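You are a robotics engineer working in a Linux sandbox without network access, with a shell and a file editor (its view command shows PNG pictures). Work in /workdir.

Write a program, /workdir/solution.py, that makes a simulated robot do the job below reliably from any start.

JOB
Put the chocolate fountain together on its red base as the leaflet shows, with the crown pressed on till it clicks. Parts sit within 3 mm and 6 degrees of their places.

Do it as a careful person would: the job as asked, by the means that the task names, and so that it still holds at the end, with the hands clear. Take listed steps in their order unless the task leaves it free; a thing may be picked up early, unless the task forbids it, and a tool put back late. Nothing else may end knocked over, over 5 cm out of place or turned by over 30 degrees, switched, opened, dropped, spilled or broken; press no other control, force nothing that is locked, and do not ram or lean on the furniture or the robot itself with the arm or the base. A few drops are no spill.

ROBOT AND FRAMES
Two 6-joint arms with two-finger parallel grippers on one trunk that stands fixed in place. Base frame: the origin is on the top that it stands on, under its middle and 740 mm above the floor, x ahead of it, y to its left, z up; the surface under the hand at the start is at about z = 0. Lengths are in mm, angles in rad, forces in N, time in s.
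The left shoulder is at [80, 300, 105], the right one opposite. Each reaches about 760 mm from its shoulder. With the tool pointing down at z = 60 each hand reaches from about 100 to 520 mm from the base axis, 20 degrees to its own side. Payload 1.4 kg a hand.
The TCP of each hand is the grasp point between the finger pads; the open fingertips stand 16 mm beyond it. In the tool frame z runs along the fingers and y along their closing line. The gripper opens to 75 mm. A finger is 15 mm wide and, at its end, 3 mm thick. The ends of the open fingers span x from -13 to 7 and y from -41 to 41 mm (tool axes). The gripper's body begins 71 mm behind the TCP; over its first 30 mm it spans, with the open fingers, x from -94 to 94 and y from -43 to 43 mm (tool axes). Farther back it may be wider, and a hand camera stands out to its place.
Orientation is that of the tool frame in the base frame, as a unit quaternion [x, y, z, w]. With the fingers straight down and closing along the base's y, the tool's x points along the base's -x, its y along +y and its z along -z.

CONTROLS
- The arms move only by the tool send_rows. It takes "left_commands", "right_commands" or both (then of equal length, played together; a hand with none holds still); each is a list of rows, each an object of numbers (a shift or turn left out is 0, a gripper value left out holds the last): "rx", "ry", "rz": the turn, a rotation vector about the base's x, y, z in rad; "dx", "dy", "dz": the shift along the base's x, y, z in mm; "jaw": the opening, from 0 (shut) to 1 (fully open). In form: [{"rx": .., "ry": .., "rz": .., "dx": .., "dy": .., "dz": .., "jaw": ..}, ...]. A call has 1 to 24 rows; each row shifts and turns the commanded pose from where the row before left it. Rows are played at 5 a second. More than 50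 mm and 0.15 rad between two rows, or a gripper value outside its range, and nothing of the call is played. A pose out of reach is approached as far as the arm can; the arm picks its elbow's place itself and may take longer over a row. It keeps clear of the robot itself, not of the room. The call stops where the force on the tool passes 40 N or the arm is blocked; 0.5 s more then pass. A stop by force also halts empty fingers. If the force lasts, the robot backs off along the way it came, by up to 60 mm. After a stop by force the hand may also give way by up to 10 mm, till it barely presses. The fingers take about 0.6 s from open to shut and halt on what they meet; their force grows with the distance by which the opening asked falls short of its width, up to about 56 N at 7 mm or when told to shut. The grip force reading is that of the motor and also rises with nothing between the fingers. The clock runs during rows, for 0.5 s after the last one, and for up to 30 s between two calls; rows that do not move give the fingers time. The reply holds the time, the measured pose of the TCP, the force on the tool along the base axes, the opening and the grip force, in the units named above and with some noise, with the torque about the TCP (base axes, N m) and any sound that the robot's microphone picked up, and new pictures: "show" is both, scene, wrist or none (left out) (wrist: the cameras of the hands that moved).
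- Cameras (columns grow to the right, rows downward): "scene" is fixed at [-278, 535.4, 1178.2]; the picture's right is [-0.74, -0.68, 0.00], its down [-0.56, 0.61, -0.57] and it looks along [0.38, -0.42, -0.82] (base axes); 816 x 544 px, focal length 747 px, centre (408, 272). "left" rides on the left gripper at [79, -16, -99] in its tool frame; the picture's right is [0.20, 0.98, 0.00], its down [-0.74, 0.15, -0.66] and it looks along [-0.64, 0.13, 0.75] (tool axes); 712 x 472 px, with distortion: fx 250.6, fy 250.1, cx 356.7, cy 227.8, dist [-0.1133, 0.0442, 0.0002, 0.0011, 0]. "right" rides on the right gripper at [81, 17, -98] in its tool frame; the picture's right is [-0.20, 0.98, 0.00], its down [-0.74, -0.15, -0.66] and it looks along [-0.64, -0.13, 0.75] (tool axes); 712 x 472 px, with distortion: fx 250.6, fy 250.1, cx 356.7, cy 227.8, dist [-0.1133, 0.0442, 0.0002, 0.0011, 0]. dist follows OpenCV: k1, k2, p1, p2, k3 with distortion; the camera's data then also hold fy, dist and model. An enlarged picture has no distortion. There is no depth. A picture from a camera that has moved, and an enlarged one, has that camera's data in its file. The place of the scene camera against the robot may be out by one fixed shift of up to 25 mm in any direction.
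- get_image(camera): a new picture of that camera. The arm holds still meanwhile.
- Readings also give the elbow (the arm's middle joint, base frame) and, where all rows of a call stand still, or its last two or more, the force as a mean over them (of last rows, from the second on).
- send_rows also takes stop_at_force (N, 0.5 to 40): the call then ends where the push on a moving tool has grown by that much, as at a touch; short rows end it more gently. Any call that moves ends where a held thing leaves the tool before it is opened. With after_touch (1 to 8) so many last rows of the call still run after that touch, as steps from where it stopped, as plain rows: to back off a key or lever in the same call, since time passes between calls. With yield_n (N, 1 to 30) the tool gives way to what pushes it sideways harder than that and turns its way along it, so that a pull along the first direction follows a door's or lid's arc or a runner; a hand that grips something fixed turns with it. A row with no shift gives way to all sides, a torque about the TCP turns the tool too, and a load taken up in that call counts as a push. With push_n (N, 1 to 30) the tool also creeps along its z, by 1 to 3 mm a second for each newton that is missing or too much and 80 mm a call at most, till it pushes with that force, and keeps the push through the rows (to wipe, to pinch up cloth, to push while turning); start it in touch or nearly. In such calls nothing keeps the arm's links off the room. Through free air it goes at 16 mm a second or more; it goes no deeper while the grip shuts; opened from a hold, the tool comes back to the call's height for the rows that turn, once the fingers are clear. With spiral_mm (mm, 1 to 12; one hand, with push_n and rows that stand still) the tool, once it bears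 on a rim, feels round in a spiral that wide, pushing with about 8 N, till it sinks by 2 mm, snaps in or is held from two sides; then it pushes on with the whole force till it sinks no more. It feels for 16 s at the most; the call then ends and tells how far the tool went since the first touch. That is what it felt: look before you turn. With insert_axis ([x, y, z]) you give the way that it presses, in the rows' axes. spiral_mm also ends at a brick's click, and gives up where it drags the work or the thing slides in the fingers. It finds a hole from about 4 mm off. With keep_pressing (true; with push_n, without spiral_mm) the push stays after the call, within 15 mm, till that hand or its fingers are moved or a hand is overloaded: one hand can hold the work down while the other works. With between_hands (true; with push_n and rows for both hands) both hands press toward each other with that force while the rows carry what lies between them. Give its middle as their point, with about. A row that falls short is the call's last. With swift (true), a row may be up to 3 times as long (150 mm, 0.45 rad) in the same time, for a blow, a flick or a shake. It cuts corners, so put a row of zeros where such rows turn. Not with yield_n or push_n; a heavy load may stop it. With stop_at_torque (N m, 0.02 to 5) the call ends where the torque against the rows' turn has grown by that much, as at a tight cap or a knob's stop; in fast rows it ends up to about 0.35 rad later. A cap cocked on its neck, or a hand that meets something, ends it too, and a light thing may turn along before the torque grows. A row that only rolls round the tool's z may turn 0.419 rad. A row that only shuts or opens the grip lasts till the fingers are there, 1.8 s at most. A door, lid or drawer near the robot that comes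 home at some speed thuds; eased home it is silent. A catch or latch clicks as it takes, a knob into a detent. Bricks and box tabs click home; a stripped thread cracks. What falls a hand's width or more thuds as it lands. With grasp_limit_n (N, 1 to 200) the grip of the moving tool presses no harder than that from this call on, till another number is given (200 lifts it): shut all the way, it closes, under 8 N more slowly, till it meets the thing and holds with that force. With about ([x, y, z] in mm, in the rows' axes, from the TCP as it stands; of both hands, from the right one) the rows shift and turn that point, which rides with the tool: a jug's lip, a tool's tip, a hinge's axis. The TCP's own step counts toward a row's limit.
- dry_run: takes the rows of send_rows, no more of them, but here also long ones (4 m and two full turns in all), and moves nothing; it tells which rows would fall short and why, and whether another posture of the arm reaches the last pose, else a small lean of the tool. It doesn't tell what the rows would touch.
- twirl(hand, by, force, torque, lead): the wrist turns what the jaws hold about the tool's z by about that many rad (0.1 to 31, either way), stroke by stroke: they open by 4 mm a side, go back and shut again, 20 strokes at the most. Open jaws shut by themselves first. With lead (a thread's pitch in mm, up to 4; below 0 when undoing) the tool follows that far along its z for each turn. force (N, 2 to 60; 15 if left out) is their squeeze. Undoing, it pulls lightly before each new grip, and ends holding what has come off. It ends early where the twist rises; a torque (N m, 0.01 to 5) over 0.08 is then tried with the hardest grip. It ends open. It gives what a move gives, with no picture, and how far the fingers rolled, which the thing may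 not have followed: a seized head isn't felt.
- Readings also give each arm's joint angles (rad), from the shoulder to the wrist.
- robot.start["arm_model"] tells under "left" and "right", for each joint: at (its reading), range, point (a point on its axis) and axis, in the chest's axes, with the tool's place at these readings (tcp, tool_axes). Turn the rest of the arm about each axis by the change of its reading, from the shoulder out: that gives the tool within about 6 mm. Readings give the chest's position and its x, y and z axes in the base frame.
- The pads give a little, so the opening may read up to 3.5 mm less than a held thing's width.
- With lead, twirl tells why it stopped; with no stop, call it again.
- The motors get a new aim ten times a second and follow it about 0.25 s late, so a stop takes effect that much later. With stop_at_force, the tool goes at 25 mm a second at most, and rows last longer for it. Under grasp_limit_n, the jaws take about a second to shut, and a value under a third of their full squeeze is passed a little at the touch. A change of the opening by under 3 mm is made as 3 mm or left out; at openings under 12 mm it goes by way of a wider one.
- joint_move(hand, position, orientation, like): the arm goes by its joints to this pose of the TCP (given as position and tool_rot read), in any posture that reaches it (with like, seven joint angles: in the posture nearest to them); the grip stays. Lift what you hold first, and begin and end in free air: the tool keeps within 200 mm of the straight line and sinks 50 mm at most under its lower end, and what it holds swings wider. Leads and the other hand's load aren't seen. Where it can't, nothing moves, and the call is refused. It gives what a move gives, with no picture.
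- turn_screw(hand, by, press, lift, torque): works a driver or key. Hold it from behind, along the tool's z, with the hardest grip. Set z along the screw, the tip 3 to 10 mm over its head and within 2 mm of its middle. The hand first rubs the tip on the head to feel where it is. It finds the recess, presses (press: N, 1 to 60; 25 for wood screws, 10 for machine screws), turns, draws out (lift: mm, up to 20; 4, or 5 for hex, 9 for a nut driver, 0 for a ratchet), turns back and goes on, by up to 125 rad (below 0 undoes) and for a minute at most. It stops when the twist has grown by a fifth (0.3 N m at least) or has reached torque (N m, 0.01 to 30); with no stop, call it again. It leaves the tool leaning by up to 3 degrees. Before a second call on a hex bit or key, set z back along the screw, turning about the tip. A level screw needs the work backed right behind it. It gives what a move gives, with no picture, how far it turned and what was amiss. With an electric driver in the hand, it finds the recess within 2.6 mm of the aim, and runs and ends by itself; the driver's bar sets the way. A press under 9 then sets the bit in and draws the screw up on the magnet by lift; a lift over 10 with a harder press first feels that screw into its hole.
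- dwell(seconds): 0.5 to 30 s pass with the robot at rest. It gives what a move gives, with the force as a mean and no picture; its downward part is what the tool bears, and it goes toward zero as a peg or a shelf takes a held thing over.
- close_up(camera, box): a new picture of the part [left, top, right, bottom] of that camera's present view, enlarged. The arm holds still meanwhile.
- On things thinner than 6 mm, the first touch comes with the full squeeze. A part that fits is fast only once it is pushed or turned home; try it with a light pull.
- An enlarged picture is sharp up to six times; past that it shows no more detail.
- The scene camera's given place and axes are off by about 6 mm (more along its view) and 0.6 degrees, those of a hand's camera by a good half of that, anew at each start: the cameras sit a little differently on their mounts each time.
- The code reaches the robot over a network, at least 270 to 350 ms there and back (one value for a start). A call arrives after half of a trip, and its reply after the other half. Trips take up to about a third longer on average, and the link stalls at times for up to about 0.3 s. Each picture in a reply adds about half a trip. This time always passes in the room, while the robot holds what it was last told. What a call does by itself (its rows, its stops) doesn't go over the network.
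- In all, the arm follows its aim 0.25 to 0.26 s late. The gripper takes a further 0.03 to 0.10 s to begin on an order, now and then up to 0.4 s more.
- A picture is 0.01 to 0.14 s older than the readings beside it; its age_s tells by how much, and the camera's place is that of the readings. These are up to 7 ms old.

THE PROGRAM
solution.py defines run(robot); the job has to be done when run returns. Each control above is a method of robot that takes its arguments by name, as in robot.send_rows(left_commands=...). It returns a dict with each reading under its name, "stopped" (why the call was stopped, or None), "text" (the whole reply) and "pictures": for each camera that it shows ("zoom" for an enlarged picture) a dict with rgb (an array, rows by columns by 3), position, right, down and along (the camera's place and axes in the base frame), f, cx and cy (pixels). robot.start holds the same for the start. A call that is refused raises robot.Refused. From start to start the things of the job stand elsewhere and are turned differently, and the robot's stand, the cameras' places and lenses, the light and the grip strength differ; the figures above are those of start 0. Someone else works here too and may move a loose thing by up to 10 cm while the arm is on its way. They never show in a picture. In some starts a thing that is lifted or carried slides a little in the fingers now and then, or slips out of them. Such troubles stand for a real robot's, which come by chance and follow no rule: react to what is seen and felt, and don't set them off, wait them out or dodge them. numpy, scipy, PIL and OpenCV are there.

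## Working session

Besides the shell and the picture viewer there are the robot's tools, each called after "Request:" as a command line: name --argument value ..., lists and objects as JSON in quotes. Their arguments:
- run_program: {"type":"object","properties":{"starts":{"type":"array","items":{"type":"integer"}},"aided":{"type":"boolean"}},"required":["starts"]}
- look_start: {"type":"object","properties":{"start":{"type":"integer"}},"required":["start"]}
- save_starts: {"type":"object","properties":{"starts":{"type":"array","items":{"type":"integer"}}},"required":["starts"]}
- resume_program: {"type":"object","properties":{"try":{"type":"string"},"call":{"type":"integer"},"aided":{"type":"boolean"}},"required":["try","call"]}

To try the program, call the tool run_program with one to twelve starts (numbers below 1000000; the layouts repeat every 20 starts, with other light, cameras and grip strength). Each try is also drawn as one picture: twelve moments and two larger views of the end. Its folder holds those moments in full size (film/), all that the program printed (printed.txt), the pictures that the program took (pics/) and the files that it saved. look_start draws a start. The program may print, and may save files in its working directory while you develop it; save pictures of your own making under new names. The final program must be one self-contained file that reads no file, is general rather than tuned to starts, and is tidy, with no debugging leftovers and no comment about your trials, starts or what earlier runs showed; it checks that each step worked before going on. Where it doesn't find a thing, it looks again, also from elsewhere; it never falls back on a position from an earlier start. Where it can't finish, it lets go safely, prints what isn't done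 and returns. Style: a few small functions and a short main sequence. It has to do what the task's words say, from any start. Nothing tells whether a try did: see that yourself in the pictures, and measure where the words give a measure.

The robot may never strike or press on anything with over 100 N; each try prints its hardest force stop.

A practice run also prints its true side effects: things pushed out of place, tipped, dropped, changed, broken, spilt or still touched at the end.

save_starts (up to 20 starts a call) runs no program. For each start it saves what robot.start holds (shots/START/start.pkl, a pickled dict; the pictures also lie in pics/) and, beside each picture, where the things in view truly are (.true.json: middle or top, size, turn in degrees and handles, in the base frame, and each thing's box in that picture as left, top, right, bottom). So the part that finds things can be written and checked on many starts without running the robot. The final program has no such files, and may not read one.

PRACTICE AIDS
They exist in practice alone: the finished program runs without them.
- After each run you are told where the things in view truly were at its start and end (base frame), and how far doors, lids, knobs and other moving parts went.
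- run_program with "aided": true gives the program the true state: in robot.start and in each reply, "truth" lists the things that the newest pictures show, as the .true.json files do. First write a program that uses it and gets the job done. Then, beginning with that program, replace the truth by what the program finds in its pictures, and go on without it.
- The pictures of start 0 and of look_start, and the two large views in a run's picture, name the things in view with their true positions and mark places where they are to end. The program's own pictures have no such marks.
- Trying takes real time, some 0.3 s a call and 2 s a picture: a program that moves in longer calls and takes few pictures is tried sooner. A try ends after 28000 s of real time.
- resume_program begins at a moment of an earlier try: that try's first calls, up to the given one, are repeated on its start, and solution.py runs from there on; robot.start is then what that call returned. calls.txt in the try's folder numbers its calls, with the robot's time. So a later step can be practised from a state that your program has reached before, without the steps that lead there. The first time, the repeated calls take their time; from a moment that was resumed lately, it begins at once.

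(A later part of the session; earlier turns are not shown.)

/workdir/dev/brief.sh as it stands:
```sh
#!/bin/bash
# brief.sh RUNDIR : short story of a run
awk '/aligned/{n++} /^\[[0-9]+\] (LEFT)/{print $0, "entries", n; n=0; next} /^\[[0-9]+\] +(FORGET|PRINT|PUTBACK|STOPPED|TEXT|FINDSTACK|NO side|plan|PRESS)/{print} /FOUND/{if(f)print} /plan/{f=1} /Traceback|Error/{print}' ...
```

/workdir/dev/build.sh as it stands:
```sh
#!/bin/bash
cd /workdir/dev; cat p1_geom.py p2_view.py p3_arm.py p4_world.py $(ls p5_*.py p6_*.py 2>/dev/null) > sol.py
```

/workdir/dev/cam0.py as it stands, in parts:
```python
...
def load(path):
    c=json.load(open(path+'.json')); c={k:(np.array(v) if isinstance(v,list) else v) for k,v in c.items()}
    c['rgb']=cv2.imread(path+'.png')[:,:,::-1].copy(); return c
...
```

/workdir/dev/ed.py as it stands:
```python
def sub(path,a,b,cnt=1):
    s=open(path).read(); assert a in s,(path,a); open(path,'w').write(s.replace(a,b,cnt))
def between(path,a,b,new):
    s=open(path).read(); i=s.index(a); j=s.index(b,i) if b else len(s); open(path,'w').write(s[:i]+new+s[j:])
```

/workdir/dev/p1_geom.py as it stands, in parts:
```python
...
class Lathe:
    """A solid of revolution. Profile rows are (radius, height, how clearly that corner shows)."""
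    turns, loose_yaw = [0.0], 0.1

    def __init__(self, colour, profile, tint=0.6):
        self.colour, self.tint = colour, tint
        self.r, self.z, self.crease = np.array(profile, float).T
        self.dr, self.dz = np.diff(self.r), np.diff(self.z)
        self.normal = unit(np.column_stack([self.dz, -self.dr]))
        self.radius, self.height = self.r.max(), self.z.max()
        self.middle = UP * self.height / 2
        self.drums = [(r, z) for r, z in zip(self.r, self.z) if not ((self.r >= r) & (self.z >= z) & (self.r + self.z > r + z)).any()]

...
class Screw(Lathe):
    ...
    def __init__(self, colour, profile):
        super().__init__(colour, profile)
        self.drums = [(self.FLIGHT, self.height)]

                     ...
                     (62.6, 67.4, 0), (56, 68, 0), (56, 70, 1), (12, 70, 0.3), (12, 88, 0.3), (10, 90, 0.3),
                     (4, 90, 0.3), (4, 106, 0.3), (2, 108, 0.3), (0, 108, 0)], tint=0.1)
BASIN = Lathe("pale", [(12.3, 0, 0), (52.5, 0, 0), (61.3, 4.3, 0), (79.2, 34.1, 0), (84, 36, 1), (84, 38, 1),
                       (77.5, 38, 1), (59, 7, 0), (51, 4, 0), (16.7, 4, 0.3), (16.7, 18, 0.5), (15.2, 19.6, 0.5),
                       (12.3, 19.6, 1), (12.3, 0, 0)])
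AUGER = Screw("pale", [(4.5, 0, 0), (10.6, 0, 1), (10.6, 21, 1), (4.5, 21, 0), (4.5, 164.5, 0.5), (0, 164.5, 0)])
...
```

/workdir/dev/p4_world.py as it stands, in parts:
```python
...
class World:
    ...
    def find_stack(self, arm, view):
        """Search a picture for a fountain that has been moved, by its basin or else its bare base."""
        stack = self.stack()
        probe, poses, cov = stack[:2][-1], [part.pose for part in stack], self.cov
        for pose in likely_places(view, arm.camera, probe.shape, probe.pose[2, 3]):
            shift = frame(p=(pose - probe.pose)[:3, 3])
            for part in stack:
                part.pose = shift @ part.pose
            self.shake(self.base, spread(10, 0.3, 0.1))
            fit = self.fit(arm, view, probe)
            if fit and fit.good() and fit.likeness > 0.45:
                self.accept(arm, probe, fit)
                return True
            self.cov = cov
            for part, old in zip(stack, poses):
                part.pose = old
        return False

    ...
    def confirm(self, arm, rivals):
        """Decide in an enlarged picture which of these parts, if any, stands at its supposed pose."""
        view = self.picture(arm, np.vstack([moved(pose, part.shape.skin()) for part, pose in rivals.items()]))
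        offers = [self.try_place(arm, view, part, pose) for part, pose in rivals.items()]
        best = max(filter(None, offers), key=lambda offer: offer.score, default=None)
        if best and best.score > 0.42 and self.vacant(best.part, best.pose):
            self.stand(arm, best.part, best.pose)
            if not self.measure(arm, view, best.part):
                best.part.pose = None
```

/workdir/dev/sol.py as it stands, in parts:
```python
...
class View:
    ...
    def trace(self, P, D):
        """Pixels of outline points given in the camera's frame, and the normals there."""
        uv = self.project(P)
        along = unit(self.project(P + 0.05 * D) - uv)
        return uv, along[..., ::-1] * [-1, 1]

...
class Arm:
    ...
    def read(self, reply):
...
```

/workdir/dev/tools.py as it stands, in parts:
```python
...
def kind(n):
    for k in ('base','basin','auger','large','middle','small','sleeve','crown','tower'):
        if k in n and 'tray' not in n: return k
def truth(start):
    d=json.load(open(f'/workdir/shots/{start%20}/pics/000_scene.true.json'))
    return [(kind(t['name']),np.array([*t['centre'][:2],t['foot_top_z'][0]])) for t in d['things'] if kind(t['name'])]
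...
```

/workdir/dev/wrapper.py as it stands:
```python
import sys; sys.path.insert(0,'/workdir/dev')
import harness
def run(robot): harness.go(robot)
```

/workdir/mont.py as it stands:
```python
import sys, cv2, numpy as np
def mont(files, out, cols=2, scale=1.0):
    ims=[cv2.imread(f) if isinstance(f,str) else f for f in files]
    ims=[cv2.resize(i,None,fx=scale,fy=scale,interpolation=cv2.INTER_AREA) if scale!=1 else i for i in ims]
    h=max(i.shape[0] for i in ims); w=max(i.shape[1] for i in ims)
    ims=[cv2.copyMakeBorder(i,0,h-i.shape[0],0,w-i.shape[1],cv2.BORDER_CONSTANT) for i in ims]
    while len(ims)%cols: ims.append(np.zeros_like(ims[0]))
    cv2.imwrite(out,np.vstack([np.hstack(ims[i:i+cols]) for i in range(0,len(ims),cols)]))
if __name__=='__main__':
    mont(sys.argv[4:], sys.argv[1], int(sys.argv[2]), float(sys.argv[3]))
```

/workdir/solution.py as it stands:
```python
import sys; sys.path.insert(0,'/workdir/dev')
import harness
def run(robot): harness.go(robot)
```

```bash
cd /workdir/runs; for r in 018_*; do echo $r $(stat -c '%y' $r/solution.py | cut -c12-19) $(stat -c '%y' $r/log.txt | cut -c12-19); done; grep -c FORGET 01[4-8]_*/log.txt | grep -v ":0"; grep -l "left the tool" */log.txt; python3 - <<'E'
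import glob,re,numpy as np
for f in sorted(glob.glob('01[4-8]_*/log.txt')):
    prev=None
    for l in open(f):
        m=re.match(r'\[(\d+)\] +(TAKE (.*?)|HOLD) ([\d.]+) \[(.*?)\]',l)
        if not m: continue
        p=np.array(m[5].split(),float)
        if m[3]: name=m[3]
        elif np.linalg.norm(p-prev)>3.5: print(f.split('/')[0],m[1],name,'hold' if k else 'take',prev,p,m[4],o)
        prev=p; k=not m[3]; o=m[4]
E
```

```text
018_start301 05:10:23 05:42:51
018_start304 05:11:04 05:43:37
018_start305 05:10:21 05:40:27
018_start307 05:10:23 05:40:46
018_start308 05:11:04 05:39:59
018_start309 05:10:39 05:41:21
018_start311 05:10:42 05:40:18
018_start312 05:10:59 05:41:50
018_start315 05:10:42 05:42:50
018_start316 05:10:23 05:43:55
018_start317 05:11:01 05:43:08
018_start319 05:10:43 05:44:58
014_start102/log.txt:1
015_start103/log.txt:1
015_start104/log.txt:1
015_start106/log.txt:1
015_start110/log.txt:3
015_start115/log.txt:1
017_start218/log.txt:1
018_start309/log.txt:1
018_start316/log.txt:1
018_start316/log.txt
015_start104 585 crown hold [22.5 -0.2 27.1] [ 0.3  1.9 16.3] 52.4 52.9
015_start108 417 second sleeve hold [19.9 -0.  23.5] [22.6  0.  26.3] 38.6 38.9
015_start122 468 small tier take [31.7  0.3 28.9] [27.8  0.  29.6] 39.4 39.4
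017_start210 119 auger take [72.1  0.6 58.9] [77.5 -0.3 58.6] 21.4 21.4
017_start210 180 tower hold [78.6  0.3 53.1] [82.   0.1 55.3] 30.4 30.4
017_start214 174 tower hold [78.5  1.  52.5] [82.9  0.1 55. ] 30.4 30.6
```

```bash
cd /workdir/dev; sed -n 1,40p tools.py; ls ../shots | tr '\n' ' '; cat > t_disc.py <<'E'
from tools import *
import sol as S, glob, collections, re
D=collections.defaultdict(list)
for f in sorted(glob.glob('../runs/01[789]_start*')+glob.glob('../runs/02*_start*')):
    st=int(f.split('start')[1]); lay=[int(x) for x in os.listdir('../shots') if int(x)%20==st%20][0]; tr=truth(lay)
    REC,CALLS=pickle.load(open(f+'/rec.pkl','rb')); kind={c[0]:c[1] for c in CALLS}
    first=int(re.search(r'\[(\d+)\] plan',open(f+'/log.txt').read())[1])
    for r in REC:
        F=r['fit']
        if r['call']>first or r['name']=='fingers' or not F or not F.quality or F.share<0.55 or np.sqrt(np.trace(r['cov'][:3,:3]))<12: continue
        p=(r['cam']@F.pose)[:3,3]; key=[n for n,x in tr if n in r['name']][0]
        ok=any(np.linalg.norm((x-p)[:2])<35 for n,x in tr if n==key); other=any(np.linalg.norm((x-p)[:2])<35 for n,x in tr)
        D[key,kind[r['call']],'true' if ok else 'rival' if other else 'false'].append((F.likeness,F.support,st))
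pickle.dump(dict(D),open('/tmp/disc.pkl','wb'))
for k in sorted(D):
    v=np.array(D[k]); o=np.argsort(v[:,0]); v=v[o] if k[2]=='true' else v[o[::-1]]
    print(k,len(v),'med %.2f'%np.median(v[:,0]),' '.join(f'{a:.2f}/{b:.0f}' for a,b,c in v[:6]))
E
python3 t_disc.py
```

```text
import sys, pickle, json, glob, os, time
sys.path.insert(0,'/workdir'); sys.path.insert(0,'/workdir/dev')
from mont import mont
import numpy as np, cv2
np.set_printoptions(precision=2,suppress=True,linewidth=200)
def kind(n):
    for k in ('base','basin','auger','large','middle','small','sleeve','crown','tower'):
        if k in n and 'tray' not in n: return k
def truth(start):
    d=json.load(open(f'/workdir/shots/{start%20}/pics/000_scene.true.json'))
    return [(kind(t['name']),np.array([*t['centre'][:2],t['foot_top_z'][0]])) for t in d['things'] if kind(t['name'])]
def overlay(S,view,items,scale=1,col=(255,255,0),im=None):
    """items: (shape,T in camera, others)"""
    if im is None: im=cv2.resize(np.ascontiguousarray(view.rgb[:,:,::-1]),None,fx=scale,fy=scale,interpolation=cv2.INTER_CUBIC)
    for sh,T,others in items:
        (P,D,W),_=S.visible_outline(view,sh,T,others,6)
        for u in view.project(S.moved(T,P)):
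            cv2.circle(im,tuple(int(x) for x in (((u+0.5)*scale-0.5)*16)),12,col,-1,cv2.LINE_AA,4)
    return im
def world_overlay(S,W,arm,view,scale=1,fingers=True):
    items=[(p.shape,W.seen_pose(arm,p),W.blockers(arm,p)) for p in W.known()]
    im=overlay(S,view,items,scale)
    if fingers: overlay(S,view,[(S.Fingers(arm.opening),S.inv(arm.mount),[])],scale,(0,255,0),im)
    return im
def plot(series,w=460,h=150,title=''):
    im=np.full((h,w,3),255,np.uint8); allv=np.concatenate([np.asarray(s,float) for s in series]); lo,hi=allv.min(),allv.max()+1e-9
    Y=lambda v:(h-8-(np.asarray(v)-lo)/(hi-lo)*(h-16))
    if lo<0<hi: cv2.line(im,(0,int(Y(0))),(w,int(Y(0))),(200,200,200))
    for s,c in zip(series,[(0,0,0),(200,0,0),(0,0,220),(0,150,0),(200,0,200),(0,150,200)]):
        p=np.column_stack([np.linspace(30,w-5,len(s)),Y(s)]).astype(np.int32); cv2.polylines(im,[p],False,c,1,cv2.LINE_AA)
        for q in p: cv2.circle(im,tuple(int(x) for x in q),1,c,-1)
    cv2.putText(im,f'{hi:.1f} {title}',(0,10),0,0.35,(0,0,0)); cv2.putText(im,f'{lo:.1f}',(0,h-2),0,0.35,(0,0,0))
    return im
0 1 10 11 12 13 14 15 16 17 18 19 2 3 4 5 6 7 8 9 ('auger', 'close_up', 'true') 50 med 0.55 0.39/43 0.41/115 0.46/100 0.47/118 0.47/117 0.47/132
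('auger', 'get_image', 'false') 111 med 0.16 0.25/7 0.23/12 0.23/6 0.22/10 0.22/9 0.21/12
('auger', 'get_image', 'rival') 26 med 0.17 0.21/19 0.21/18 0.21/17 0.20/20 0.20/20 0.19/20
('auger', 'get_image', 'true') 78 med 0.35 0.21/9 0.23/18 0.23/19 0.23/11 0.24/19 0.28/14
('base', 'close_up', 'true') 48 med 0.59 0.44/162 0.44/166 0.44/165 0.45/170 0.45/140 0.46/180
('base', 'get_image', 'false') 82 med 0.14 0.23/17 0.21/60 0.21/15 0.20/30 0.19/32 0.19/11
('base', 'get_image', 'rival') 30 med 0.13 0.21/36 0.16/50 0.16/42 0.16/27 0.15/28 0.15/15
('base', 'get_image', 'true') 45 med 0.54 0.47/53 0.49/50 0.49/53 0.49/60 0.49/62 0.50/56
('basin', 'close_up', 'true') 51 med 0.48 0.40/215 0.41/208 0.41/173 0.41/142 0.43/153 0.44/183
('basin', 'get_image', 'false') 126 med 0.12 0.39/74 0.35/75 0.34/63 0.33/79 0.28/67 0.27/48
('basin', 'get_image', 'rival') 1 med 0.01 0.01/32
('basin', 'get_image', 'true') 50 med 0.57 0.40/68 0.40/69 0.40/69 0.45/108 0.48/122 0.49/124
('crown', 'close_up', 'true') 48 med 0.66 0.56/239 0.56/240 0.56/318 0.57/319 0.57/278 0.57/278
('crown', 'get_image', 'false') 25 med 0.20 0.26/18 0.24/19 0.24/16 0.24/13 0.23/15 0.22/14
('crown', 'get_image', 'rival') 29 med 0.18 0.22/25 0.21/21 0.21/21 0.21/21 0.20/24 0.20/17
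('crown', 'get_image', 'true') 41 med 0.48 0.33/32 0.36/36 0.39/47 0.40/39 0.41/40 0.45/52
('large', 'close_up', 'rival') 44 med 0.24 0.42/100 0.40/85 0.40/126 0.40/83 0.40/204 0.40/92
('large', 'close_up', 'true') 48 med 0.65 0.48/202 0.48/203 0.51/177 0.52/181 0.53/156 0.54/158
('large', 'get_image', 'false') 58 med 0.15 0.35/18 0.35/16 0.34/15 0.34/16 0.34/16 0.28/17
('large', 'get_image', 'rival') 104 med 0.21 0.38/46 0.38/48 0.33/35 0.31/36 0.30/41 0.30/34
('large', 'get_image', 'true') 40 med 0.45 0.25/16 0.31/14 0.31/22 0.32/15 0.32/22 0.33/23
('middle', 'close_up', 'rival') 34 med 0.33 0.42/133 0.39/148 0.39/157 0.38/122 0.37/109 0.37/89
('middle', 'close_up', 'true') 48 med 0.61 0.48/147 0.48/147 0.50/137 0.51/137 0.53/143 0.53/143
('middle', 'get_image', 'false') 78 med 0.17 0.32/30 0.31/28 0.30/30 0.29/28 0.28/28 0.28/17
('middle', 'get_image', 'rival') 68 med 0.21 0.37/47 0.36/47 0.34/32 0.33/36 0.32/31 0.30/28
('middle', 'get_image', 'true') 48 med 0.39 0.27/28 0.28/27 0.29/23 0.29/11 0.29/17 0.29/28
('sleeve', 'close_up', 'false') 1 med 0.16 0.16/12
('sleeve', 'close_up', 'true') 98 med 0.79 0.64/149 0.64/149 0.66/147 0.66/147 0.67/86 0.67/86
('sleeve', 'get_image', 'false') 76 med -0.01 0.33/9 0.28/9 0.28/8 0.27/8 0.27/8 0.25/7
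('sleeve', 'get_image', 'rival') 109 med -0.05 0.50/36 0.35/46 0.24/39 0.24/38 0.23/40 0.22/40
('sleeve', 'get_image', 'true') 59 med 0.70 0.46/10 0.46/11 0.50/17 0.50/18 0.51/23 0.51/23
('small', 'close_up', 'rival') 8 med 0.27 0.43/147 0.41/143 0.38/103 0.38/101 0.16/39 0.15/36
('small', 'close_up', 'true') 48 med 0.62 0.50/155 0.51/156 0.52/207 0.52/208 0.55/204 0.55/205
('small', 'get_image', 'false') 49 med 0.15 0.27/16 0.25/19 0.25/21 0.23/25 0.20/8 0.20/9
('small', 'get_image', 'rival') 25 med 0.19 0.31/36 0.27/22 0.26/15 0.25/16 0.24/22 0.24/14
('small', 'get_image', 'true') 44 med 0.46 0.21/22 0.30/21 0.33/22 0.33/22 0.35/31 0.35/31
('tower', 'close_up', 'true') 48 med 0.73 0.63/175 0.63/176 0.64/151 0.64/152 0.64/157 0.64/157
('tower', 'get_image', 'false') 135 med 0.16 0.49/59 0.44/54 0.43/28 0.29/25 0.28/29 0.28/18
('tower', 'get_image', 'rival') 5 med 0.04 0.13/19 0.10/18 0.04/19 0.03/19 -0.04/14
('tower', 'get_image', 'true') 49 med 0.53 0.32/28 0.32/29 0.41/37 0.41/50 0.41/39 0.41/39
```

```bash
cd /workdir/dev; python3 - <<'E'
from tools import *
import sol as S, glob, re
for f in sorted(glob.glob('../runs/01[78]_start*')):
    st=int(f.split('start')[1]); tr=truth(st)
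    REC,CALLS=pickle.load(open(f+'/rec.pkl','rb'))
    first=int(re.search(r'\[(\d+)\] plan',open(f+'/log.txt').read())[1])
    for r in REC:
        F=r['fit']
        if r['call']>first or r['name'] not in ('basin','tower') or not F or not F.quality or F.share<0.55: continue
        p=(r['cam']@F.pose)[:3,3]; d=min((np.linalg.norm((x-p)[:2]),n) for n,x in tr)
        if F.likeness>0.24 and (d[0]>35 or d[1]!=r['name']): print(st,r['call'],r['name'],round(F.likeness,2),p.round(),round(d[0]),d[1])
E
```

```text
202 13 basin 0.35 [327. 178. -33.] 43 base
202 13 basin 0.33 [333. 185. -36.] 45 base
213 13 tower 0.43 [545. 228.  -4.] 256 tower
213 13 tower 0.28 [544. 222.  -3.] 251 tower
213 13 basin 0.28 [350. 173. -34.] 66 base
214 28 tower 0.24 [ 456. -253.    5.] 89 auger
215 13 tower 0.28 [540. 326. -10.] 237 small
215 13 tower 0.28 [539. 326. -10.] 237 small
215 13 tower 0.28 [539. 326.  -9.] 237 small
215 13 tower 0.28 [539. 326.  -9.] 237 small
215 13 basin 0.25 [345.  44. -19.] 78 base
215 29 tower 0.49 [420. -73.  39.] 46 tower
218 13 tower 0.28 [583. 299. -12.] 285 basin
218 13 basin 0.39 [334. 116. -27.] 56 base
307 13 tower 0.26 [535. 310.  -6.] 243 basin
307 13 tower 0.26 [533. 310.  -5.] 242 basin
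307 13 basin 0.34 [327. 131. -30.] 42 base
308 20 tower 0.29 [ 470. -137.    7.] 95 auger
311 13 tower 0.25 [587.  40. -32.] 310 base
315 13 tower 0.26 [536. 287.  -8.] 238 basin
315 13 basin 0.26 [348.  39. -23.] 84 base
315 13 basin 0.27 [354.  35. -26.] 91 base
315 28 tower 0.44 [420. -73.  37.] 46 tower
316 13 tower 0.28 [534.  28. -12.] 256 base
317 13 tower 0.26 [485. 301. -13.] 223 basin
317 13 tower 0.25 [509. 306. -30.] 241 basin
```

```bash
cd /workdir/dev; python3 - <<'E'
from ed import *
sub('p1_geom.py','''    """A solid of revolution. Profile rows are (radius, height, how clearly that corner shows)."""
''','''    """A solid of revolution. Profile rows are (radius, height, how clearly that corner shows).

    tint is the share of it that shows its own colour, and sure the score from which a match is believed."""
''')
sub('p1_geom.py','''    def __init__(self, colour, profile, tint=0.6):
        self.colour, self.tint = colour, tint
''','''    def __init__(self, colour, profile, tint=0.6, sure=0.42):
        self.colour, self.tint, self.sure = colour, tint, sure
''')
sub('p1_geom.py','super().__init__(colour, profile)','super().__init__(colour, profile, sure=0.36)')
sub('p1_geom.py','(0, 108, 0)], tint=0.1)','(0, 108, 0)], tint=0.1, sure=0.37)')
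sub('p1_geom.py','(12.3, 19.6, 1), (12.3, 0, 0)])','(12.3, 19.6, 1), (12.3, 0, 0)], sure=0.34)')
sub('p4_world.py','fit.likeness > 0.45:','fit.likeness > probe.shape.sure + 0.04:')
sub('p4_world.py','best.score > 0.42 and','best.score > best.part.shape.sure and')
E
bash build.sh; python3 -c "import sol"; cp wrapper.py ../solution.py
```

```text
(no output)
```

Request:
run_program --starts '[416,436,456,415,409,418,400,403,406,410,413,414]'

```text
start 416: the program ran to its end; ended at 1059 s after 655 calls; force stops 0; side effects: none; picture: runs/019_start416/film.png
truly, at the start (base frame, mm): red fountain base middle [290.0, -50.0, 54.0], turned -90.0 degrees; steel fountain basin middle [318.0, 195.0, 24.0], turned -178.0 degrees; white spiral auger middle [375.0, -290.0, 88.0], turned 180.0 degrees; cream fountain tower middle [375.0, -213.0, 100.0], turned -180.0 degrees; large steel tier middle [260.0, -403.0, 22.0], turned -180.0 degrees; red spacer sleeve middle [375.0, -365.0, 20.0], turned -180.0 degrees; middle steel tier middle [258.0, -250.0, 22.0], turned -180.0 degrees; red spacer sleeve middle [375.0, -438.0, 20.0], turned 180.0 degrees; small steel tier middle [367.0, 357.0, 22.0], turned -178.0 degrees; cream fountain crown middle [252.0, 353.0, 20.0], turned -178.0 degrees; brown basin tray middle [316.0, 255.0, 7.0], turned -178.0 degrees; brown tower tray middle [300.0, -325.0, 12.0], turned -180.0 degrees; fountain leaflet middle [571.0, -70.0, 133.0], turned -93.0 degrees
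truly, at the end (base frame, mm): steel fountain basin middle [290.0, -49.0, 89.0], turned 156.0 degrees; cream fountain tower middle [290.0, -49.0, 169.0], turned -178.0 degrees; large steel tier middle [291.0, -48.0, 138.0], turned -165.0 degrees; middle steel tier middle [291.0, -49.0, 184.0], turned -108.0 degrees; small steel tier middle [290.0, -48.0, 230.0], turned 84.0 degrees; cream fountain crown middle [290.0, -49.0, 264.0], turned 70.0 degrees; brown tower tray middle [300.0, -325.0, 12.0], turned 180.0 degrees; brown basin tray middle [316.0, 255.0, 7.0], turned -178.0 degrees
[655] The fountain is put together.
real 1702 cpu 93 pics 153

start 436: the program ran to its end; ended at 1007 s after 654 calls; force stops 0; side effects: none; picture: runs/019_start436/film.png
truly, at the start (base frame, mm): red fountain base middle [290.0, -50.0, 54.0], turned -90.0 degrees; steel fountain basin middle [318.0, 195.0, 24.0], turned -178.0 degrees; white spiral auger middle [375.0, -290.0, 88.0], turned 180.0 degrees; cream fountain tower middle [375.0, -213.0, 100.0], turned -180.0 degrees; large steel tier middle [260.0, -403.0, 22.0], turned -180.0 degrees; red spacer sleeve middle [375.0, -365.0, 20.0], turned -180.0 degrees; middle steel tier middle [258.0, -250.0, 22.0], turned -180.0 degrees; red spacer sleeve middle [375.0, -438.0, 20.0], turned 180.0 degrees; small steel tier middle [367.0, 357.0, 22.0], turned -178.0 degrees; cream fountain crown middle [252.0, 353.0, 20.0], turned -178.0 degrees; brown basin tray middle [316.0, 255.0, 7.0], turned -178.0 degrees; brown tower tray middle [300.0, -325.0, 12.0], turned -180.0 degrees; fountain leaflet middle [571.0, -70.0, 133.0], turned -93.0 degrees
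truly, at the end (base frame, mm): red fountain base middle [290.0, -50.0, 54.0], turned -90.0 degrees; steel fountain basin middle [291.0, -50.0, 89.0], turned 136.0 degrees; cream fountain tower middle [291.0, -50.0, 169.0], turned -177.0 degrees; large steel tier middle [291.0, -50.0, 138.0], turned -163.0 degrees; middle steel tier middle [291.0, -50.0, 184.0], turned -106.0 degrees; small steel tier middle [291.0, -49.0, 230.0], turned 84.0 degrees; cream fountain crown middle [291.0, -50.0, 264.0], turned 70.0 degrees; brown tower tray middle [300.0, -325.0, 12.0], turned 180.0 degrees; brown basin tray middle [316.0, 255.0, 7.0], turned -178.0 degrees
[654] The fountain is put together.
real 1632 cpu 92 pics 159

start 456: the program ran to its end; ended at 1040 s after 672 calls; force stops 0; side effects: none; picture: runs/019_start456/film.png
truly, at the start (base frame, mm): red fountain base middle [290.0, -50.0, 54.0], turned -90.0 degrees; steel fountain basin middle [318.0, 195.0, 24.0], turned -178.0 degrees; white spiral auger middle [375.0, -290.0, 88.0], turned 180.0 degrees; cream fountain tower middle [375.0, -213.0, 100.0], turned -180.0 degrees; large steel tier middle [260.0, -403.0, 22.0], turned -180.0 degrees; red spacer sleeve middle [375.0, -365.0, 20.0], turned -180.0 degrees; middle steel tier middle [258.0, -250.0, 22.0], turned -180.0 degrees; red spacer sleeve middle [375.0, -438.0, 20.0], turned 180.0 degrees; small steel tier middle [367.0, 357.0, 22.0], turned -178.0 degrees; cream fountain crown middle [252.0, 353.0, 20.0], turned -178.0 degrees; brown basin tray middle [316.0, 255.0, 7.0], turned -178.0 degrees; brown tower tray middle [300.0, -325.0, 12.0], turned -180.0 degrees; fountain leaflet middle [571.0, -70.0,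 133.0], turned -93.0 degrees
truly, at the end (base frame, mm): red fountain base middle [290.0, -50.0, 54.0], turned -90.0 degrees; steel fountain basin middle [290.0, -50.0, 89.0], turned 138.0 degrees; cream fountain tower middle [289.0, -49.0, 169.0], turned -177.0 degrees; large steel tier middle [290.0, -49.0, 138.0], turned -163.0 degrees; red spacer sleeve middle [289.0, -48.0, 170.0], turned -118.0 degrees; middle steel tier middle [290.0, -49.0, 184.0], turned -107.0 degrees; red spacer sleeve middle [289.0, -49.0, 216.0], turned -107.0 degrees; small steel tier middle [290.0, -49.0, 230.0], turned 83.0 degrees; cream fountain crown middle [289.0, -49.0, 264.0], turned 131.0 degrees; brown tower tray middle [300.0, -325.0, 12.0], turned 180.0 degrees; brown basin tray middle [316.0, 255.0, 7.0], turned -178.0 degrees
[589] the crown is not where it was
[672] The fountain is put together.
real 1655 cpu 100 pics 166

start 415: the program ran to its end; ended at 1247 s after 795 calls; force stops 0; side effects: none; picture: runs/019_start415/film.png
truly, at the start (base frame, mm): red fountain base middle [290.0, 100.0, 54.0], turned -90.0 degrees; steel fountain basin middle [300.0, 315.0, 24.0], turned 180.0 degrees; white spiral auger middle [375.0, -140.0, 88.0], turned 180.0 degrees; cream fountain tower middle [375.0, -63.0, 100.0], turned -180.0 degrees; large steel tier middle [260.0, -253.0, 22.0], turned -180.0 degrees; red spacer sleeve middle [375.0, -215.0, 20.0], turned -180.0 degrees; middle steel tier middle [258.0, -100.0, 22.0], turned -180.0 degrees; red spacer sleeve middle [375.0, -288.0, 20.0], turned 180.0 degrees; small steel tier middle [355.0, 475.0, 22.0], turned -180.0 degrees; cream fountain crown middle [240.0, 475.0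, 20.0], turned 180.0 degrees; brown basin tray middle [300.0, 375.0, 7.0], turned -180.0 degrees; fountain leaflet middle [572.0, 191.0, 133.0], turned -96.0 degrees; brown tower tray middle [300.0, -175.0, 12.0], turned -180.0 degrees; folded red t-shirt middle [492.0, -356.0, -215.0], turned -91.0 degrees; folded grey jeans middle [217.0, -354.0, -212.0], turned -91.0 degrees
truly, at the end (base frame, mm): red fountain base middle [290.0, 100.0, 54.0], turned -90.0 degrees; steel fountain basin middle [290.0, 101.0, 89.0], turned -166.0 degrees; cream fountain tower middle [289.0, 101.0, 169.0], turned 133.0 degrees; large steel tier middle [289.0, 101.0, 138.0], turned 169.0 degrees; middle steel tier middle [289.0, 102.0, 184.0], turned -175.0 degrees; small steel tier middle [289.0, 102.0, 230.0], turned 96.0 degrees; cream fountain crown middle [289.0, 101.0, 264.0], turned 111.0 degrees; brown basin tray middle [300.0, 375.0, 7.0], turned -180.0 degrees; brown tower tray middle [300.0, -175.0, 12.0], turned -180.0 degrees; fountain leaflet middle [572.0, 191.0, 133.0], turned -96.0 degrees
truly, parts that move: pizza box right front ear turns from 90 (shut) to 0 (open) degrees: -0 at the start, -0 to -0 on the way, -0 at the end; pizza box front wall turns from 90 (shut) to 0 (open) degrees: -0 at the start, -0 to -0 on the way, -0 at the end; pizza box wall top turns from 90 (shut) to 0 (open) degrees: -0 at the start, -0 to -0 on the way, -0 at the end
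[52] the basin slipped out of the fingers
[795] The fountain is put together.
real 1995 cpu 103 pics 182

start 409: the program ran to its end; ended at 1195 s after 751 calls; force stops 0; side effects: none; picture: runs/019_start409/film.png
truly, at the start (base frame, mm): red fountain base middle [290.0, -50.0, 54.0], turned -90.0 degrees; steel fountain basin middle [304.0, 180.0, 24.0], turned 179.0 degrees; white spiral auger middle [375.0, -290.0, 88.0], turned 180.0 degrees; cream fountain tower middle [375.0, -213.0, 100.0], turned -180.0 degrees; large steel tier middle [260.0, -403.0, 22.0], turned -180.0 degrees; red spacer sleeve middle [375.0, -365.0, 20.0], turned -180.0 degrees; middle steel tier middle [258.0, -250.0, 22.0], turned -180.0 degrees; red spacer sleeve middle [375.0, -438.0, 20.0], turned 180.0 degrees; small steel tier middle [361.0, 339.0, 22.0], turned 179.0 degrees; cream fountain crown middle [246.0, 341.0, 20.0], turned 179.0 degrees; brown basin tray middle [304.0, 240.0, 7.0], turned 179.0 degrees; brown tower tray middle [300.0, -325.0, 12.0], turned -180.0 degrees; fountain leaflet middle [594.0, -19.0, 133.0], turned -90.0 degrees
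truly, at the end (base frame, mm): cream fountain tower middle [291.0, -50.0, 169.0], turned -179.0 degrees; middle steel tier middle [291.0, -50.0, 184.0], turned 12.0 degrees; small steel tier middle [292.0, -50.0, 230.0], turned 85.0 degrees; cream fountain crown middle [291.0, -50.0, 264.0], turned 69.0 degrees; brown tower tray middle [300.0, -325.0, 12.0], turned 180.0 degrees; brown basin tray middle [304.0, 240.0, 7.0], turned 179.0 degrees
[428] the middle tier slipped out of the fingers
[751] The fountain is put together.
real 1943 cpu 104 pics 175

start 418: the program ran to its end; ended at 1084 s after 674 calls; force stops 0; side effects: none; picture: runs/019_start418/film.png
truly, at the start (base frame, mm): red fountain base middle [290.0, 150.0, 54.0], turned -90.0 degrees; steel fountain basin middle [307.0, 372.0, 24.0], turned 180.0 degrees; white spiral auger middle [375.0, -90.0, 88.0], turned 180.0 degrees; cream fountain tower middle [375.0, -13.0, 100.0], turned -180.0 degrees; large steel tier middle [260.0, -203.0, 22.0], turned -180.0 degrees; red spacer sleeve middle [375.0, -165.0, 20.0], turned -180.0 degrees; middle steel tier middle [258.0, -50.0, 22.0], turned -180.0 degrees; red spacer sleeve middle [375.0, -238.0, 20.0], turned 180.0 degrees; small steel tier middle [362.0, 532.0, 22.0], turned 180.0 degrees; cream fountain crown middle [247.0, 532.0, 20.0], turned 180.0 degrees; brown basin tray middle [307.0, 432.0, 7.0], turned 180.0 degrees; fountain leaflet middle [591.0, 207.0, 133.0], turned -94.0 degrees; brown tower tray middle [300.0, -125.0, 12.0], turned -180.0 degrees
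truly, at the end (base frame, mm): red fountain base middle [290.0, 150.0, 54.0], turned -90.0 degrees; steel fountain basin middle [289.0, 150.0, 89.0], turned 78.0 degrees; cream fountain tower middle [289.0, 151.0, 169.0], turned -160.0 degrees; large steel tier middle [290.0, 150.0, 138.0], turned -102.0 degrees; middle steel tier middle [290.0, 151.0, 184.0], turned 179.0 degrees; small steel tier middle [289.0, 151.0, 230.0], turned 98.0 degrees; cream fountain crown middle [289.0, 151.0, 264.0], turned 95.0 degrees; brown basin tray middle [307.0, 432.0, 7.0], turned 180.0 degrees; brown tower tray middle [300.0, -125.0, 12.0], turned -180.0 degrees
[674] The fountain is put together.
real 1691 cpu 93 pics 170

start 400: the program ran to its end; ended at 1036 s after 675 calls; force stops 0; side effects: none; picture: runs/019_start400/film.png
truly, at the start (base frame, mm): red fountain base middle [290.0, -50.0, 54.0], turned -90.0 degrees; steel fountain basin middle [303.0, 179.0, 24.0], turned 179.0 degrees; white spiral auger middle [375.0, -290.0, 88.0], turned 180.0 degrees; cream fountain tower middle [375.0, -213.0, 100.0], turned -180.0 degrees; large steel tier middle [260.0, -403.0, 22.0], turned -180.0 degrees; red spacer sleeve middle [375.0, -365.0, 20.0], turned -180.0 degrees; middle steel tier middle [258.0, -250.0, 22.0], turned -180.0 degrees; red spacer sleeve middle [375.0, -438.0, 20.0], turned 180.0 degrees; small steel tier middle [360.0, 338.0, 22.0], turned 179.0 degrees; cream fountain crown middle [245.0, 340.0, 20.0], turned 179.0 degrees; brown tower tray middle [300.0, -325.0, 12.0], turned -180.0 degrees; brown basin tray middle [304.0, 239.0, 7.0], turned 179.0 degrees; fountain leaflet middle [565.0, 46.0, 133.0],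 turned -88.0 degrees
truly, at the end (base frame, mm): red fountain base middle [290.0, -50.0, 54.0], turned -90.0 degrees; steel fountain basin middle [291.0, -50.0, 89.0], turned 150.0 degrees; cream fountain tower middle [292.0, -49.0, 169.0], turned -180.0 degrees; large steel tier middle [292.0, -50.0, 138.0], turned -155.0 degrees; middle steel tier middle [292.0, -49.0, 184.0], turned -107.0 degrees; small steel tier middle [292.0, -49.0, 230.0], turned 87.0 degrees; cream fountain crown middle [292.0, -49.0, 264.0], turned 73.0 degrees; brown tower tray middle [301.0, -325.0, 12.0], turned 180.0 degrees; brown basin tray middle [304.0, 239.0, 7.0], turned 179.0 degrees
[675] The fountain is put together.
real 1722 cpu 98 pics 172

start 403: the program ran to its end; ended at 1076 s after 663 calls; force stops 0; side effects: none; picture: runs/019_start403/film.png
truly, at the start (base frame, mm): red fountain base middle [290.0, -50.0, 54.0], turned -90.0 degrees; steel fountain basin middle [310.0, 210.0, 24.0], turned 179.0 degrees; white spiral auger middle [375.0, -290.0, 88.0], turned 180.0 degrees; cream fountain tower middle [375.0, -213.0, 100.0], turned -180.0 degrees; large steel tier middle [260.0, -403.0, 22.0], turned -180.0 degrees; red spacer sleeve middle [375.0, -365.0, 20.0], turned -180.0 degrees; middle steel tier middle [258.0, -250.0, 22.0], turned -180.0 degrees; red spacer sleeve middle [375.0, -438.0, 20.0], turned 180.0 degrees; small steel tier middle [369.0, 369.0, 22.0], turned 179.0 degrees; cream fountain crown middle [254.0, 371.0, 20.0], turned 179.0 degrees; brown basin tray middle [312.0, 270.0, 7.0], turned 179.0 degrees; brown tower tray middle [300.0, -325.0, 12.0], turned -180.0 degrees; fountain leaflet middle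 [586.0, -37.0, 133.0], turned -88.0 degrees
truly, at the end (base frame, mm): red fountain base middle [290.0, -50.0, 54.0], turned -90.0 degrees; steel fountain basin middle [291.0, -50.0, 89.0], turned 162.0 degrees; cream fountain tower middle [291.0, -50.0, 169.0], turned -177.0 degrees; large steel tier middle [292.0, -50.0, 138.0], turned -153.0 degrees; middle steel tier middle [291.0, -51.0, 184.0], turned -107.0 degrees; small steel tier middle [292.0, -50.0, 230.0], turned 89.0 degrees; cream fountain crown middle [291.0, -50.0, 264.0], turned 60.0 degrees; brown tower tray middle [300.0, -325.0, 12.0], turned 180.0 degrees; brown basin tray middle [312.0, 270.0, 7.0], turned 179.0 degrees
[663] The fountain is put together.
real 1783 cpu 94 pics 155

start 406: the program ran to its end; ended at 1062 s after 684 calls; force stops 0; side effects: none; picture: runs/019_start406/film.png
truly, at the start (base frame, mm): red fountain base middle [290.0, -50.0, 54.0], turned -90.0 degrees; steel fountain basin middle [307.0, 195.0, 24.0], turned 179.0 degrees; white spiral auger middle [375.0, -290.0, 88.0], turned 180.0 degrees; cream fountain tower middle [375.0, -213.0, 100.0], turned -180.0 degrees; large steel tier middle [260.0, -403.0, 22.0], turned -180.0 degrees; red spacer sleeve middle [375.0, -365.0, 20.0], turned -180.0 degrees; middle steel tier middle [258.0, -250.0, 22.0], turned -180.0 degrees; red spacer sleeve middle [375.0, -438.0, 20.0], turned 180.0 degrees; small steel tier middle [365.0, 354.0, 22.0], turned 179.0 degrees; cream fountain crown middle [250.0, 356.0, 20.0], turned 179.0 degrees; brown basin tray middle [308.0, 255.0, 7.0], turned 179.0 degrees; brown tower tray middle [300.0, -325.0, 12.0], turned -180.0 degrees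; fountain leaflet middle [569.0, 29.0, 133.0], turned -95.0 degrees
truly, at the end (base frame, mm): red fountain base middle [290.0, -50.0, 54.0], turned -90.0 degrees; steel fountain basin middle [290.0, -50.0, 89.0], turned 135.0 degrees; white spiral auger middle [436.0, 71.0, 11.0], turned -30.0 degrees; cream fountain tower middle [290.0, -51.0, 169.0], turned -179.0 degrees; large steel tier middle [290.0, -51.0, 138.0], turned -165.0 degrees; middle steel tier middle [289.0, -51.0, 184.0], turned -106.0 degrees; small steel tier middle [290.0, -50.0, 230.0], turned 82.0 degrees; cream fountain crown middle [290.0, -51.0, 264.0], turned 68.0 degrees; brown tower tray middle [300.0, -325.0, 12.0], turned 180.0 degrees; brown basin tray middle [308.0, 255.0, 7.0], turned 179.0 degrees
[684] The fountain is put together.
real 1705 cpu 98 pics 170

start 410: the program ran to its end; ended at 1040 s after 647 calls; force stops 0; side effects: none; picture: runs/019_start410/film.png
truly, at the start (base frame, mm): red fountain base middle [290.0, -50.0, 54.0], turned -90.0 degrees; steel fountain basin middle [312.0, 222.0, 24.0], turned 180.0 degrees; white spiral auger middle [375.0, -290.0, 88.0], turned 180.0 degrees; cream fountain tower middle [375.0, -213.0, 100.0], turned -180.0 degrees; large steel tier middle [260.0, -403.0, 22.0], turned -180.0 degrees; red spacer sleeve middle [375.0, -365.0, 20.0], turned -180.0 degrees; middle steel tier middle [258.0, -250.0, 22.0], turned -180.0 degrees; red spacer sleeve middle [375.0, -438.0, 20.0], turned 180.0 degrees; small steel tier middle [369.0, 381.0, 22.0], turned 180.0 degrees; cream fountain crown middle [254.0, 382.0, 20.0], turned 180.0 degrees; brown basin tray middle [313.0, 282.0, 7.0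], turned 180.0 degrees; brown tower tray middle [300.0, -325.0, 12.0], turned -180.0 degrees; fountain leaflet middle [569.0, 17.0, 133.0], turned -86.0 degrees
truly, at the end (base frame, mm): red fountain base middle [290.0, -50.0, 54.0], turned -90.0 degrees; steel fountain basin middle [291.0, -49.0, 89.0], turned 119.0 degrees; cream fountain tower middle [291.0, -49.0, 169.0], turned 179.0 degrees; middle steel tier middle [291.0, -49.0, 184.0], turned -108.0 degrees; small steel tier middle [291.0, -48.0, 230.0], turned 89.0 degrees; cream fountain crown middle [291.0, -49.0, 264.0], turned 59.0 degrees; brown tower tray middle [300.0, -325.0, 12.0], turned 180.0 degrees; brown basin tray middle [313.0, 282.0, 7.0], turned 180.0 degrees
[647] The fountain is put together.
real 1679 cpu 94 pics 157

start 413: the program ran to its end; ended at 1140 s after 676 calls; force stops 0; side effects: none; picture: runs/019_start413/film.png
truly, at the start (base frame, mm): red fountain base middle [290.0, 200.0, 54.0], turned -90.0 degrees; steel fountain basin middle [337.0, 452.0, 24.0], turned -171.0 degrees; white spiral auger middle [375.0, -40.0, 88.0], turned 180.0 degrees; cream fountain tower middle [375.0, 37.0, 100.0], turned -180.0 degrees; large steel tier middle [260.0, -153.0, 22.0], turned -180.0 degrees; red spacer sleeve middle [375.0, -115.0, 20.0], turned -180.0 degrees; middle steel tier middle [258.0, 0.0, 22.0], turned -180.0 degrees; red spacer sleeve middle [375.0, -188.0, 20.0], turned 180.0 degrees; small steel tier middle [366.0, 619.0, 22.0], turned -171.0 degrees; cream fountain crown middle [253.0, 601.0, 20.0], turned -171.0 degrees; fountain leaflet middle [586.0, 154.0, 133.0], turned -90.0 degrees; brown basin tray middle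 [328.0, 511.0, 7.0], turned -171.0 degrees; brown tower tray middle [300.0, -75.0, 12.0], turned -180.0 degrees
truly, at the end (base frame, mm): red fountain base middle [290.0, 200.0, 54.0], turned -90.0 degrees; steel fountain basin middle [290.0, 201.0, 89.0], turned 106.0 degrees; cream fountain tower middle [289.0, 201.0, 169.0], turned 137.0 degrees; large steel tier middle [290.0, 201.0, 138.0], turned 174.0 degrees; red spacer sleeve middle [289.0, 202.0, 216.0], turned -170.0 degrees; middle steel tier middle [289.0, 201.0, 184.0], turned -177.0 degrees; red spacer sleeve middle [289.0, 201.0, 170.0], turned -135.0 degrees; small steel tier middle [289.0, 201.0, 230.0], turned 98.0 degrees; cream fountain crown middle [289.0, 201.0, 264.0], turned 107.0 degrees; brown basin tray middle [328.0, 511.0, 7.0], turned -171.0 degrees
[676] The fountain is put together.
real 1791 cpu 90 pics 159

start 414: the program ran to its end; ended at 1140 s after 713 calls; force stops 0; side effects: none; picture: runs/019_start414/film.png
truly, at the start (base frame, mm): red fountain base middle [290.0, -50.0, 54.0], turned -90.0 degrees; steel fountain basin middle [300.0, 165.0, 24.0], turned 180.0 degrees; white spiral auger middle [375.0, -290.0, 88.0], turned 180.0 degrees; cream fountain tower middle [375.0, -213.0, 100.0], turned -180.0 degrees; large steel tier middle [260.0, -403.0, 22.0], turned -180.0 degrees; red spacer sleeve middle [375.0, -365.0, 20.0], turned -180.0 degrees; middle steel tier middle [258.0, -250.0, 22.0], turned -180.0 degrees; red spacer sleeve middle [375.0, -438.0, 20.0], turned 180.0 degrees; small steel tier middle [355.0, 325.0, 22.0], turned -180.0 degrees; cream fountain crown middle [240.0, 325.0, 20.0], turned 180.0 degrees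; brown tower tray middle [300.0, -325.0, 12.0], turned -180.0 degrees; brown basin tray middle [300.0, 225.0, 7.0], turned -180.0 degrees; fountain leaflet middle [562.0, -58.0, 133.0], turned -90.0 degrees
truly, at the end (base frame, mm): red fountain base middle [290.0, -50.0, 54.0], turned -90.0 degrees; steel fountain basin middle [291.0, -50.0, 89.0], turned 153.0 degrees; cream fountain tower middle [292.0, -50.0, 169.0], turned -178.0 degrees; large steel tier middle [292.0, -50.0, 138.0], turned -154.0 degrees; middle steel tier middle [292.0, -49.0, 184.0], turned -107.0 degrees; small steel tier middle [291.0, -49.0, 230.0], turned 89.0 degrees; cream fountain crown middle [292.0, -50.0, 264.0], turned 76.0 degrees; brown tower tray middle [301.0, -325.0, 12.0], turned 180.0 degrees; brown basin tray middle [300.0, 225.0, 7.0], turned 180.0 degrees
[713] The fountain is put together.
real 1820 cpu 100 pics 175
```

```bash
cd /workdir/dev; ./brief.sh ../runs/019_start406 150; grep -n "plan auger\|plan tower\|plan large" ../runs/019_start406/log.txt
```

```text
[34] plan basin left [ 42. -14. -57.] [310.2 188.3   5.1]
[87] LEFT basin True rel [ 0.  -0.3 69.4] tilt [ 0.2 -0.1] world [291.6 -56.1  69.6] [0.1 0.2] entries 1
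[87] plan auger right [36.  30.5 46.5] [ 373.9 -297.4    5.1]
[149] LEFT auger True rel [ 0.1 -0.1 90.1] tilt [-0.1  0.1] world [291.5 -55.7  90.6] [ 0.2 -0.1] entries 1
[149] plan tower right [29.  44.4 46.6] [ 374.7 -219.5    4.8]
[259] LEFT tower True rel [-0.1  0.3 74.3] tilt [ 0.4 -0. ] world [290.8 -55.4  75. ] [0.1 0.1] entries 2
[259] plan large tier right [33.  31.1 46.7] [ 258.6 -409.7    5. ]
[332] LEFT large tier True rel [-0.1  0.1 46.9] tilt [ 0.1 -0. ] world [291.9 -55.5 121.6] [ 0.2 -0.1] entries 1
[332] plan first sleeve right [ 37.  -13.   46.6] [ 374.5 -372.4    4.6]
[408] LEFT first sleeve True rel [-0.8  0.2 80.8] tilt [ 0.3 -0.2] world [293.5 -56.1 155.5] [ 0.3 -0.4] entries 1
[408] plan middle tier right [ 37.  -27.4  46.6] [ 257.2 -256.1    5. ]
[478] LEFT middle tier True rel [ 0.2 -0.1 92.8] tilt [ 0.1 -0.1] world [292.2 -56.  167.4] [ 0.3 -0.4] entries 1
[478] plan second sleeve right [ 41.  -25.   46.6] [ 374.3 -446.4    4.7]
[552] LEFT second sleeve True rel [ -0.3   0.  126.9] tilt [ 0.6 -0.4] world [293.1 -56.  201.3] [ 0.  -0.3] entries 1
[552] plan small tier left [ 37.   38.4 -56.9] [370.5 345.9   5.2]
[616] LEFT small tier True rel [ -0.4  -0.4 139.1] tilt [ 0.5 -0. ] world [293.8 -57.  213.3] [ 0.2 -0. ] entries 1
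[616] plan crown left [ 47.   54.5 -57. ] [256.2 350.4   5.1]
[673] TEXT heard: snap
[675]   PRESS None h 174.4 off [-6.2  0.1] tilt [1.3 0.2] lag [9.7 1.7 5.6] F [ 1.6 -0.6  1.9]
[679] LEFT crown True rel [ -0.2  -0.1 175.3] tilt [0.1 0. ] world [293.  -57.5 249.5] [0.3 0.1] entries 1
[684] PRINT The fountain is put together.
224:[87] plan auger right [36.  30.5 46.5] [ 373.9 -297.4    5.1]
320:[149] plan tower right [29.  44.4 46.6] [ 374.7 -219.5    4.8]
471:[259] plan large tier right [33.  31.1 46.7] [ 258.6 -409.7    5. ]
```

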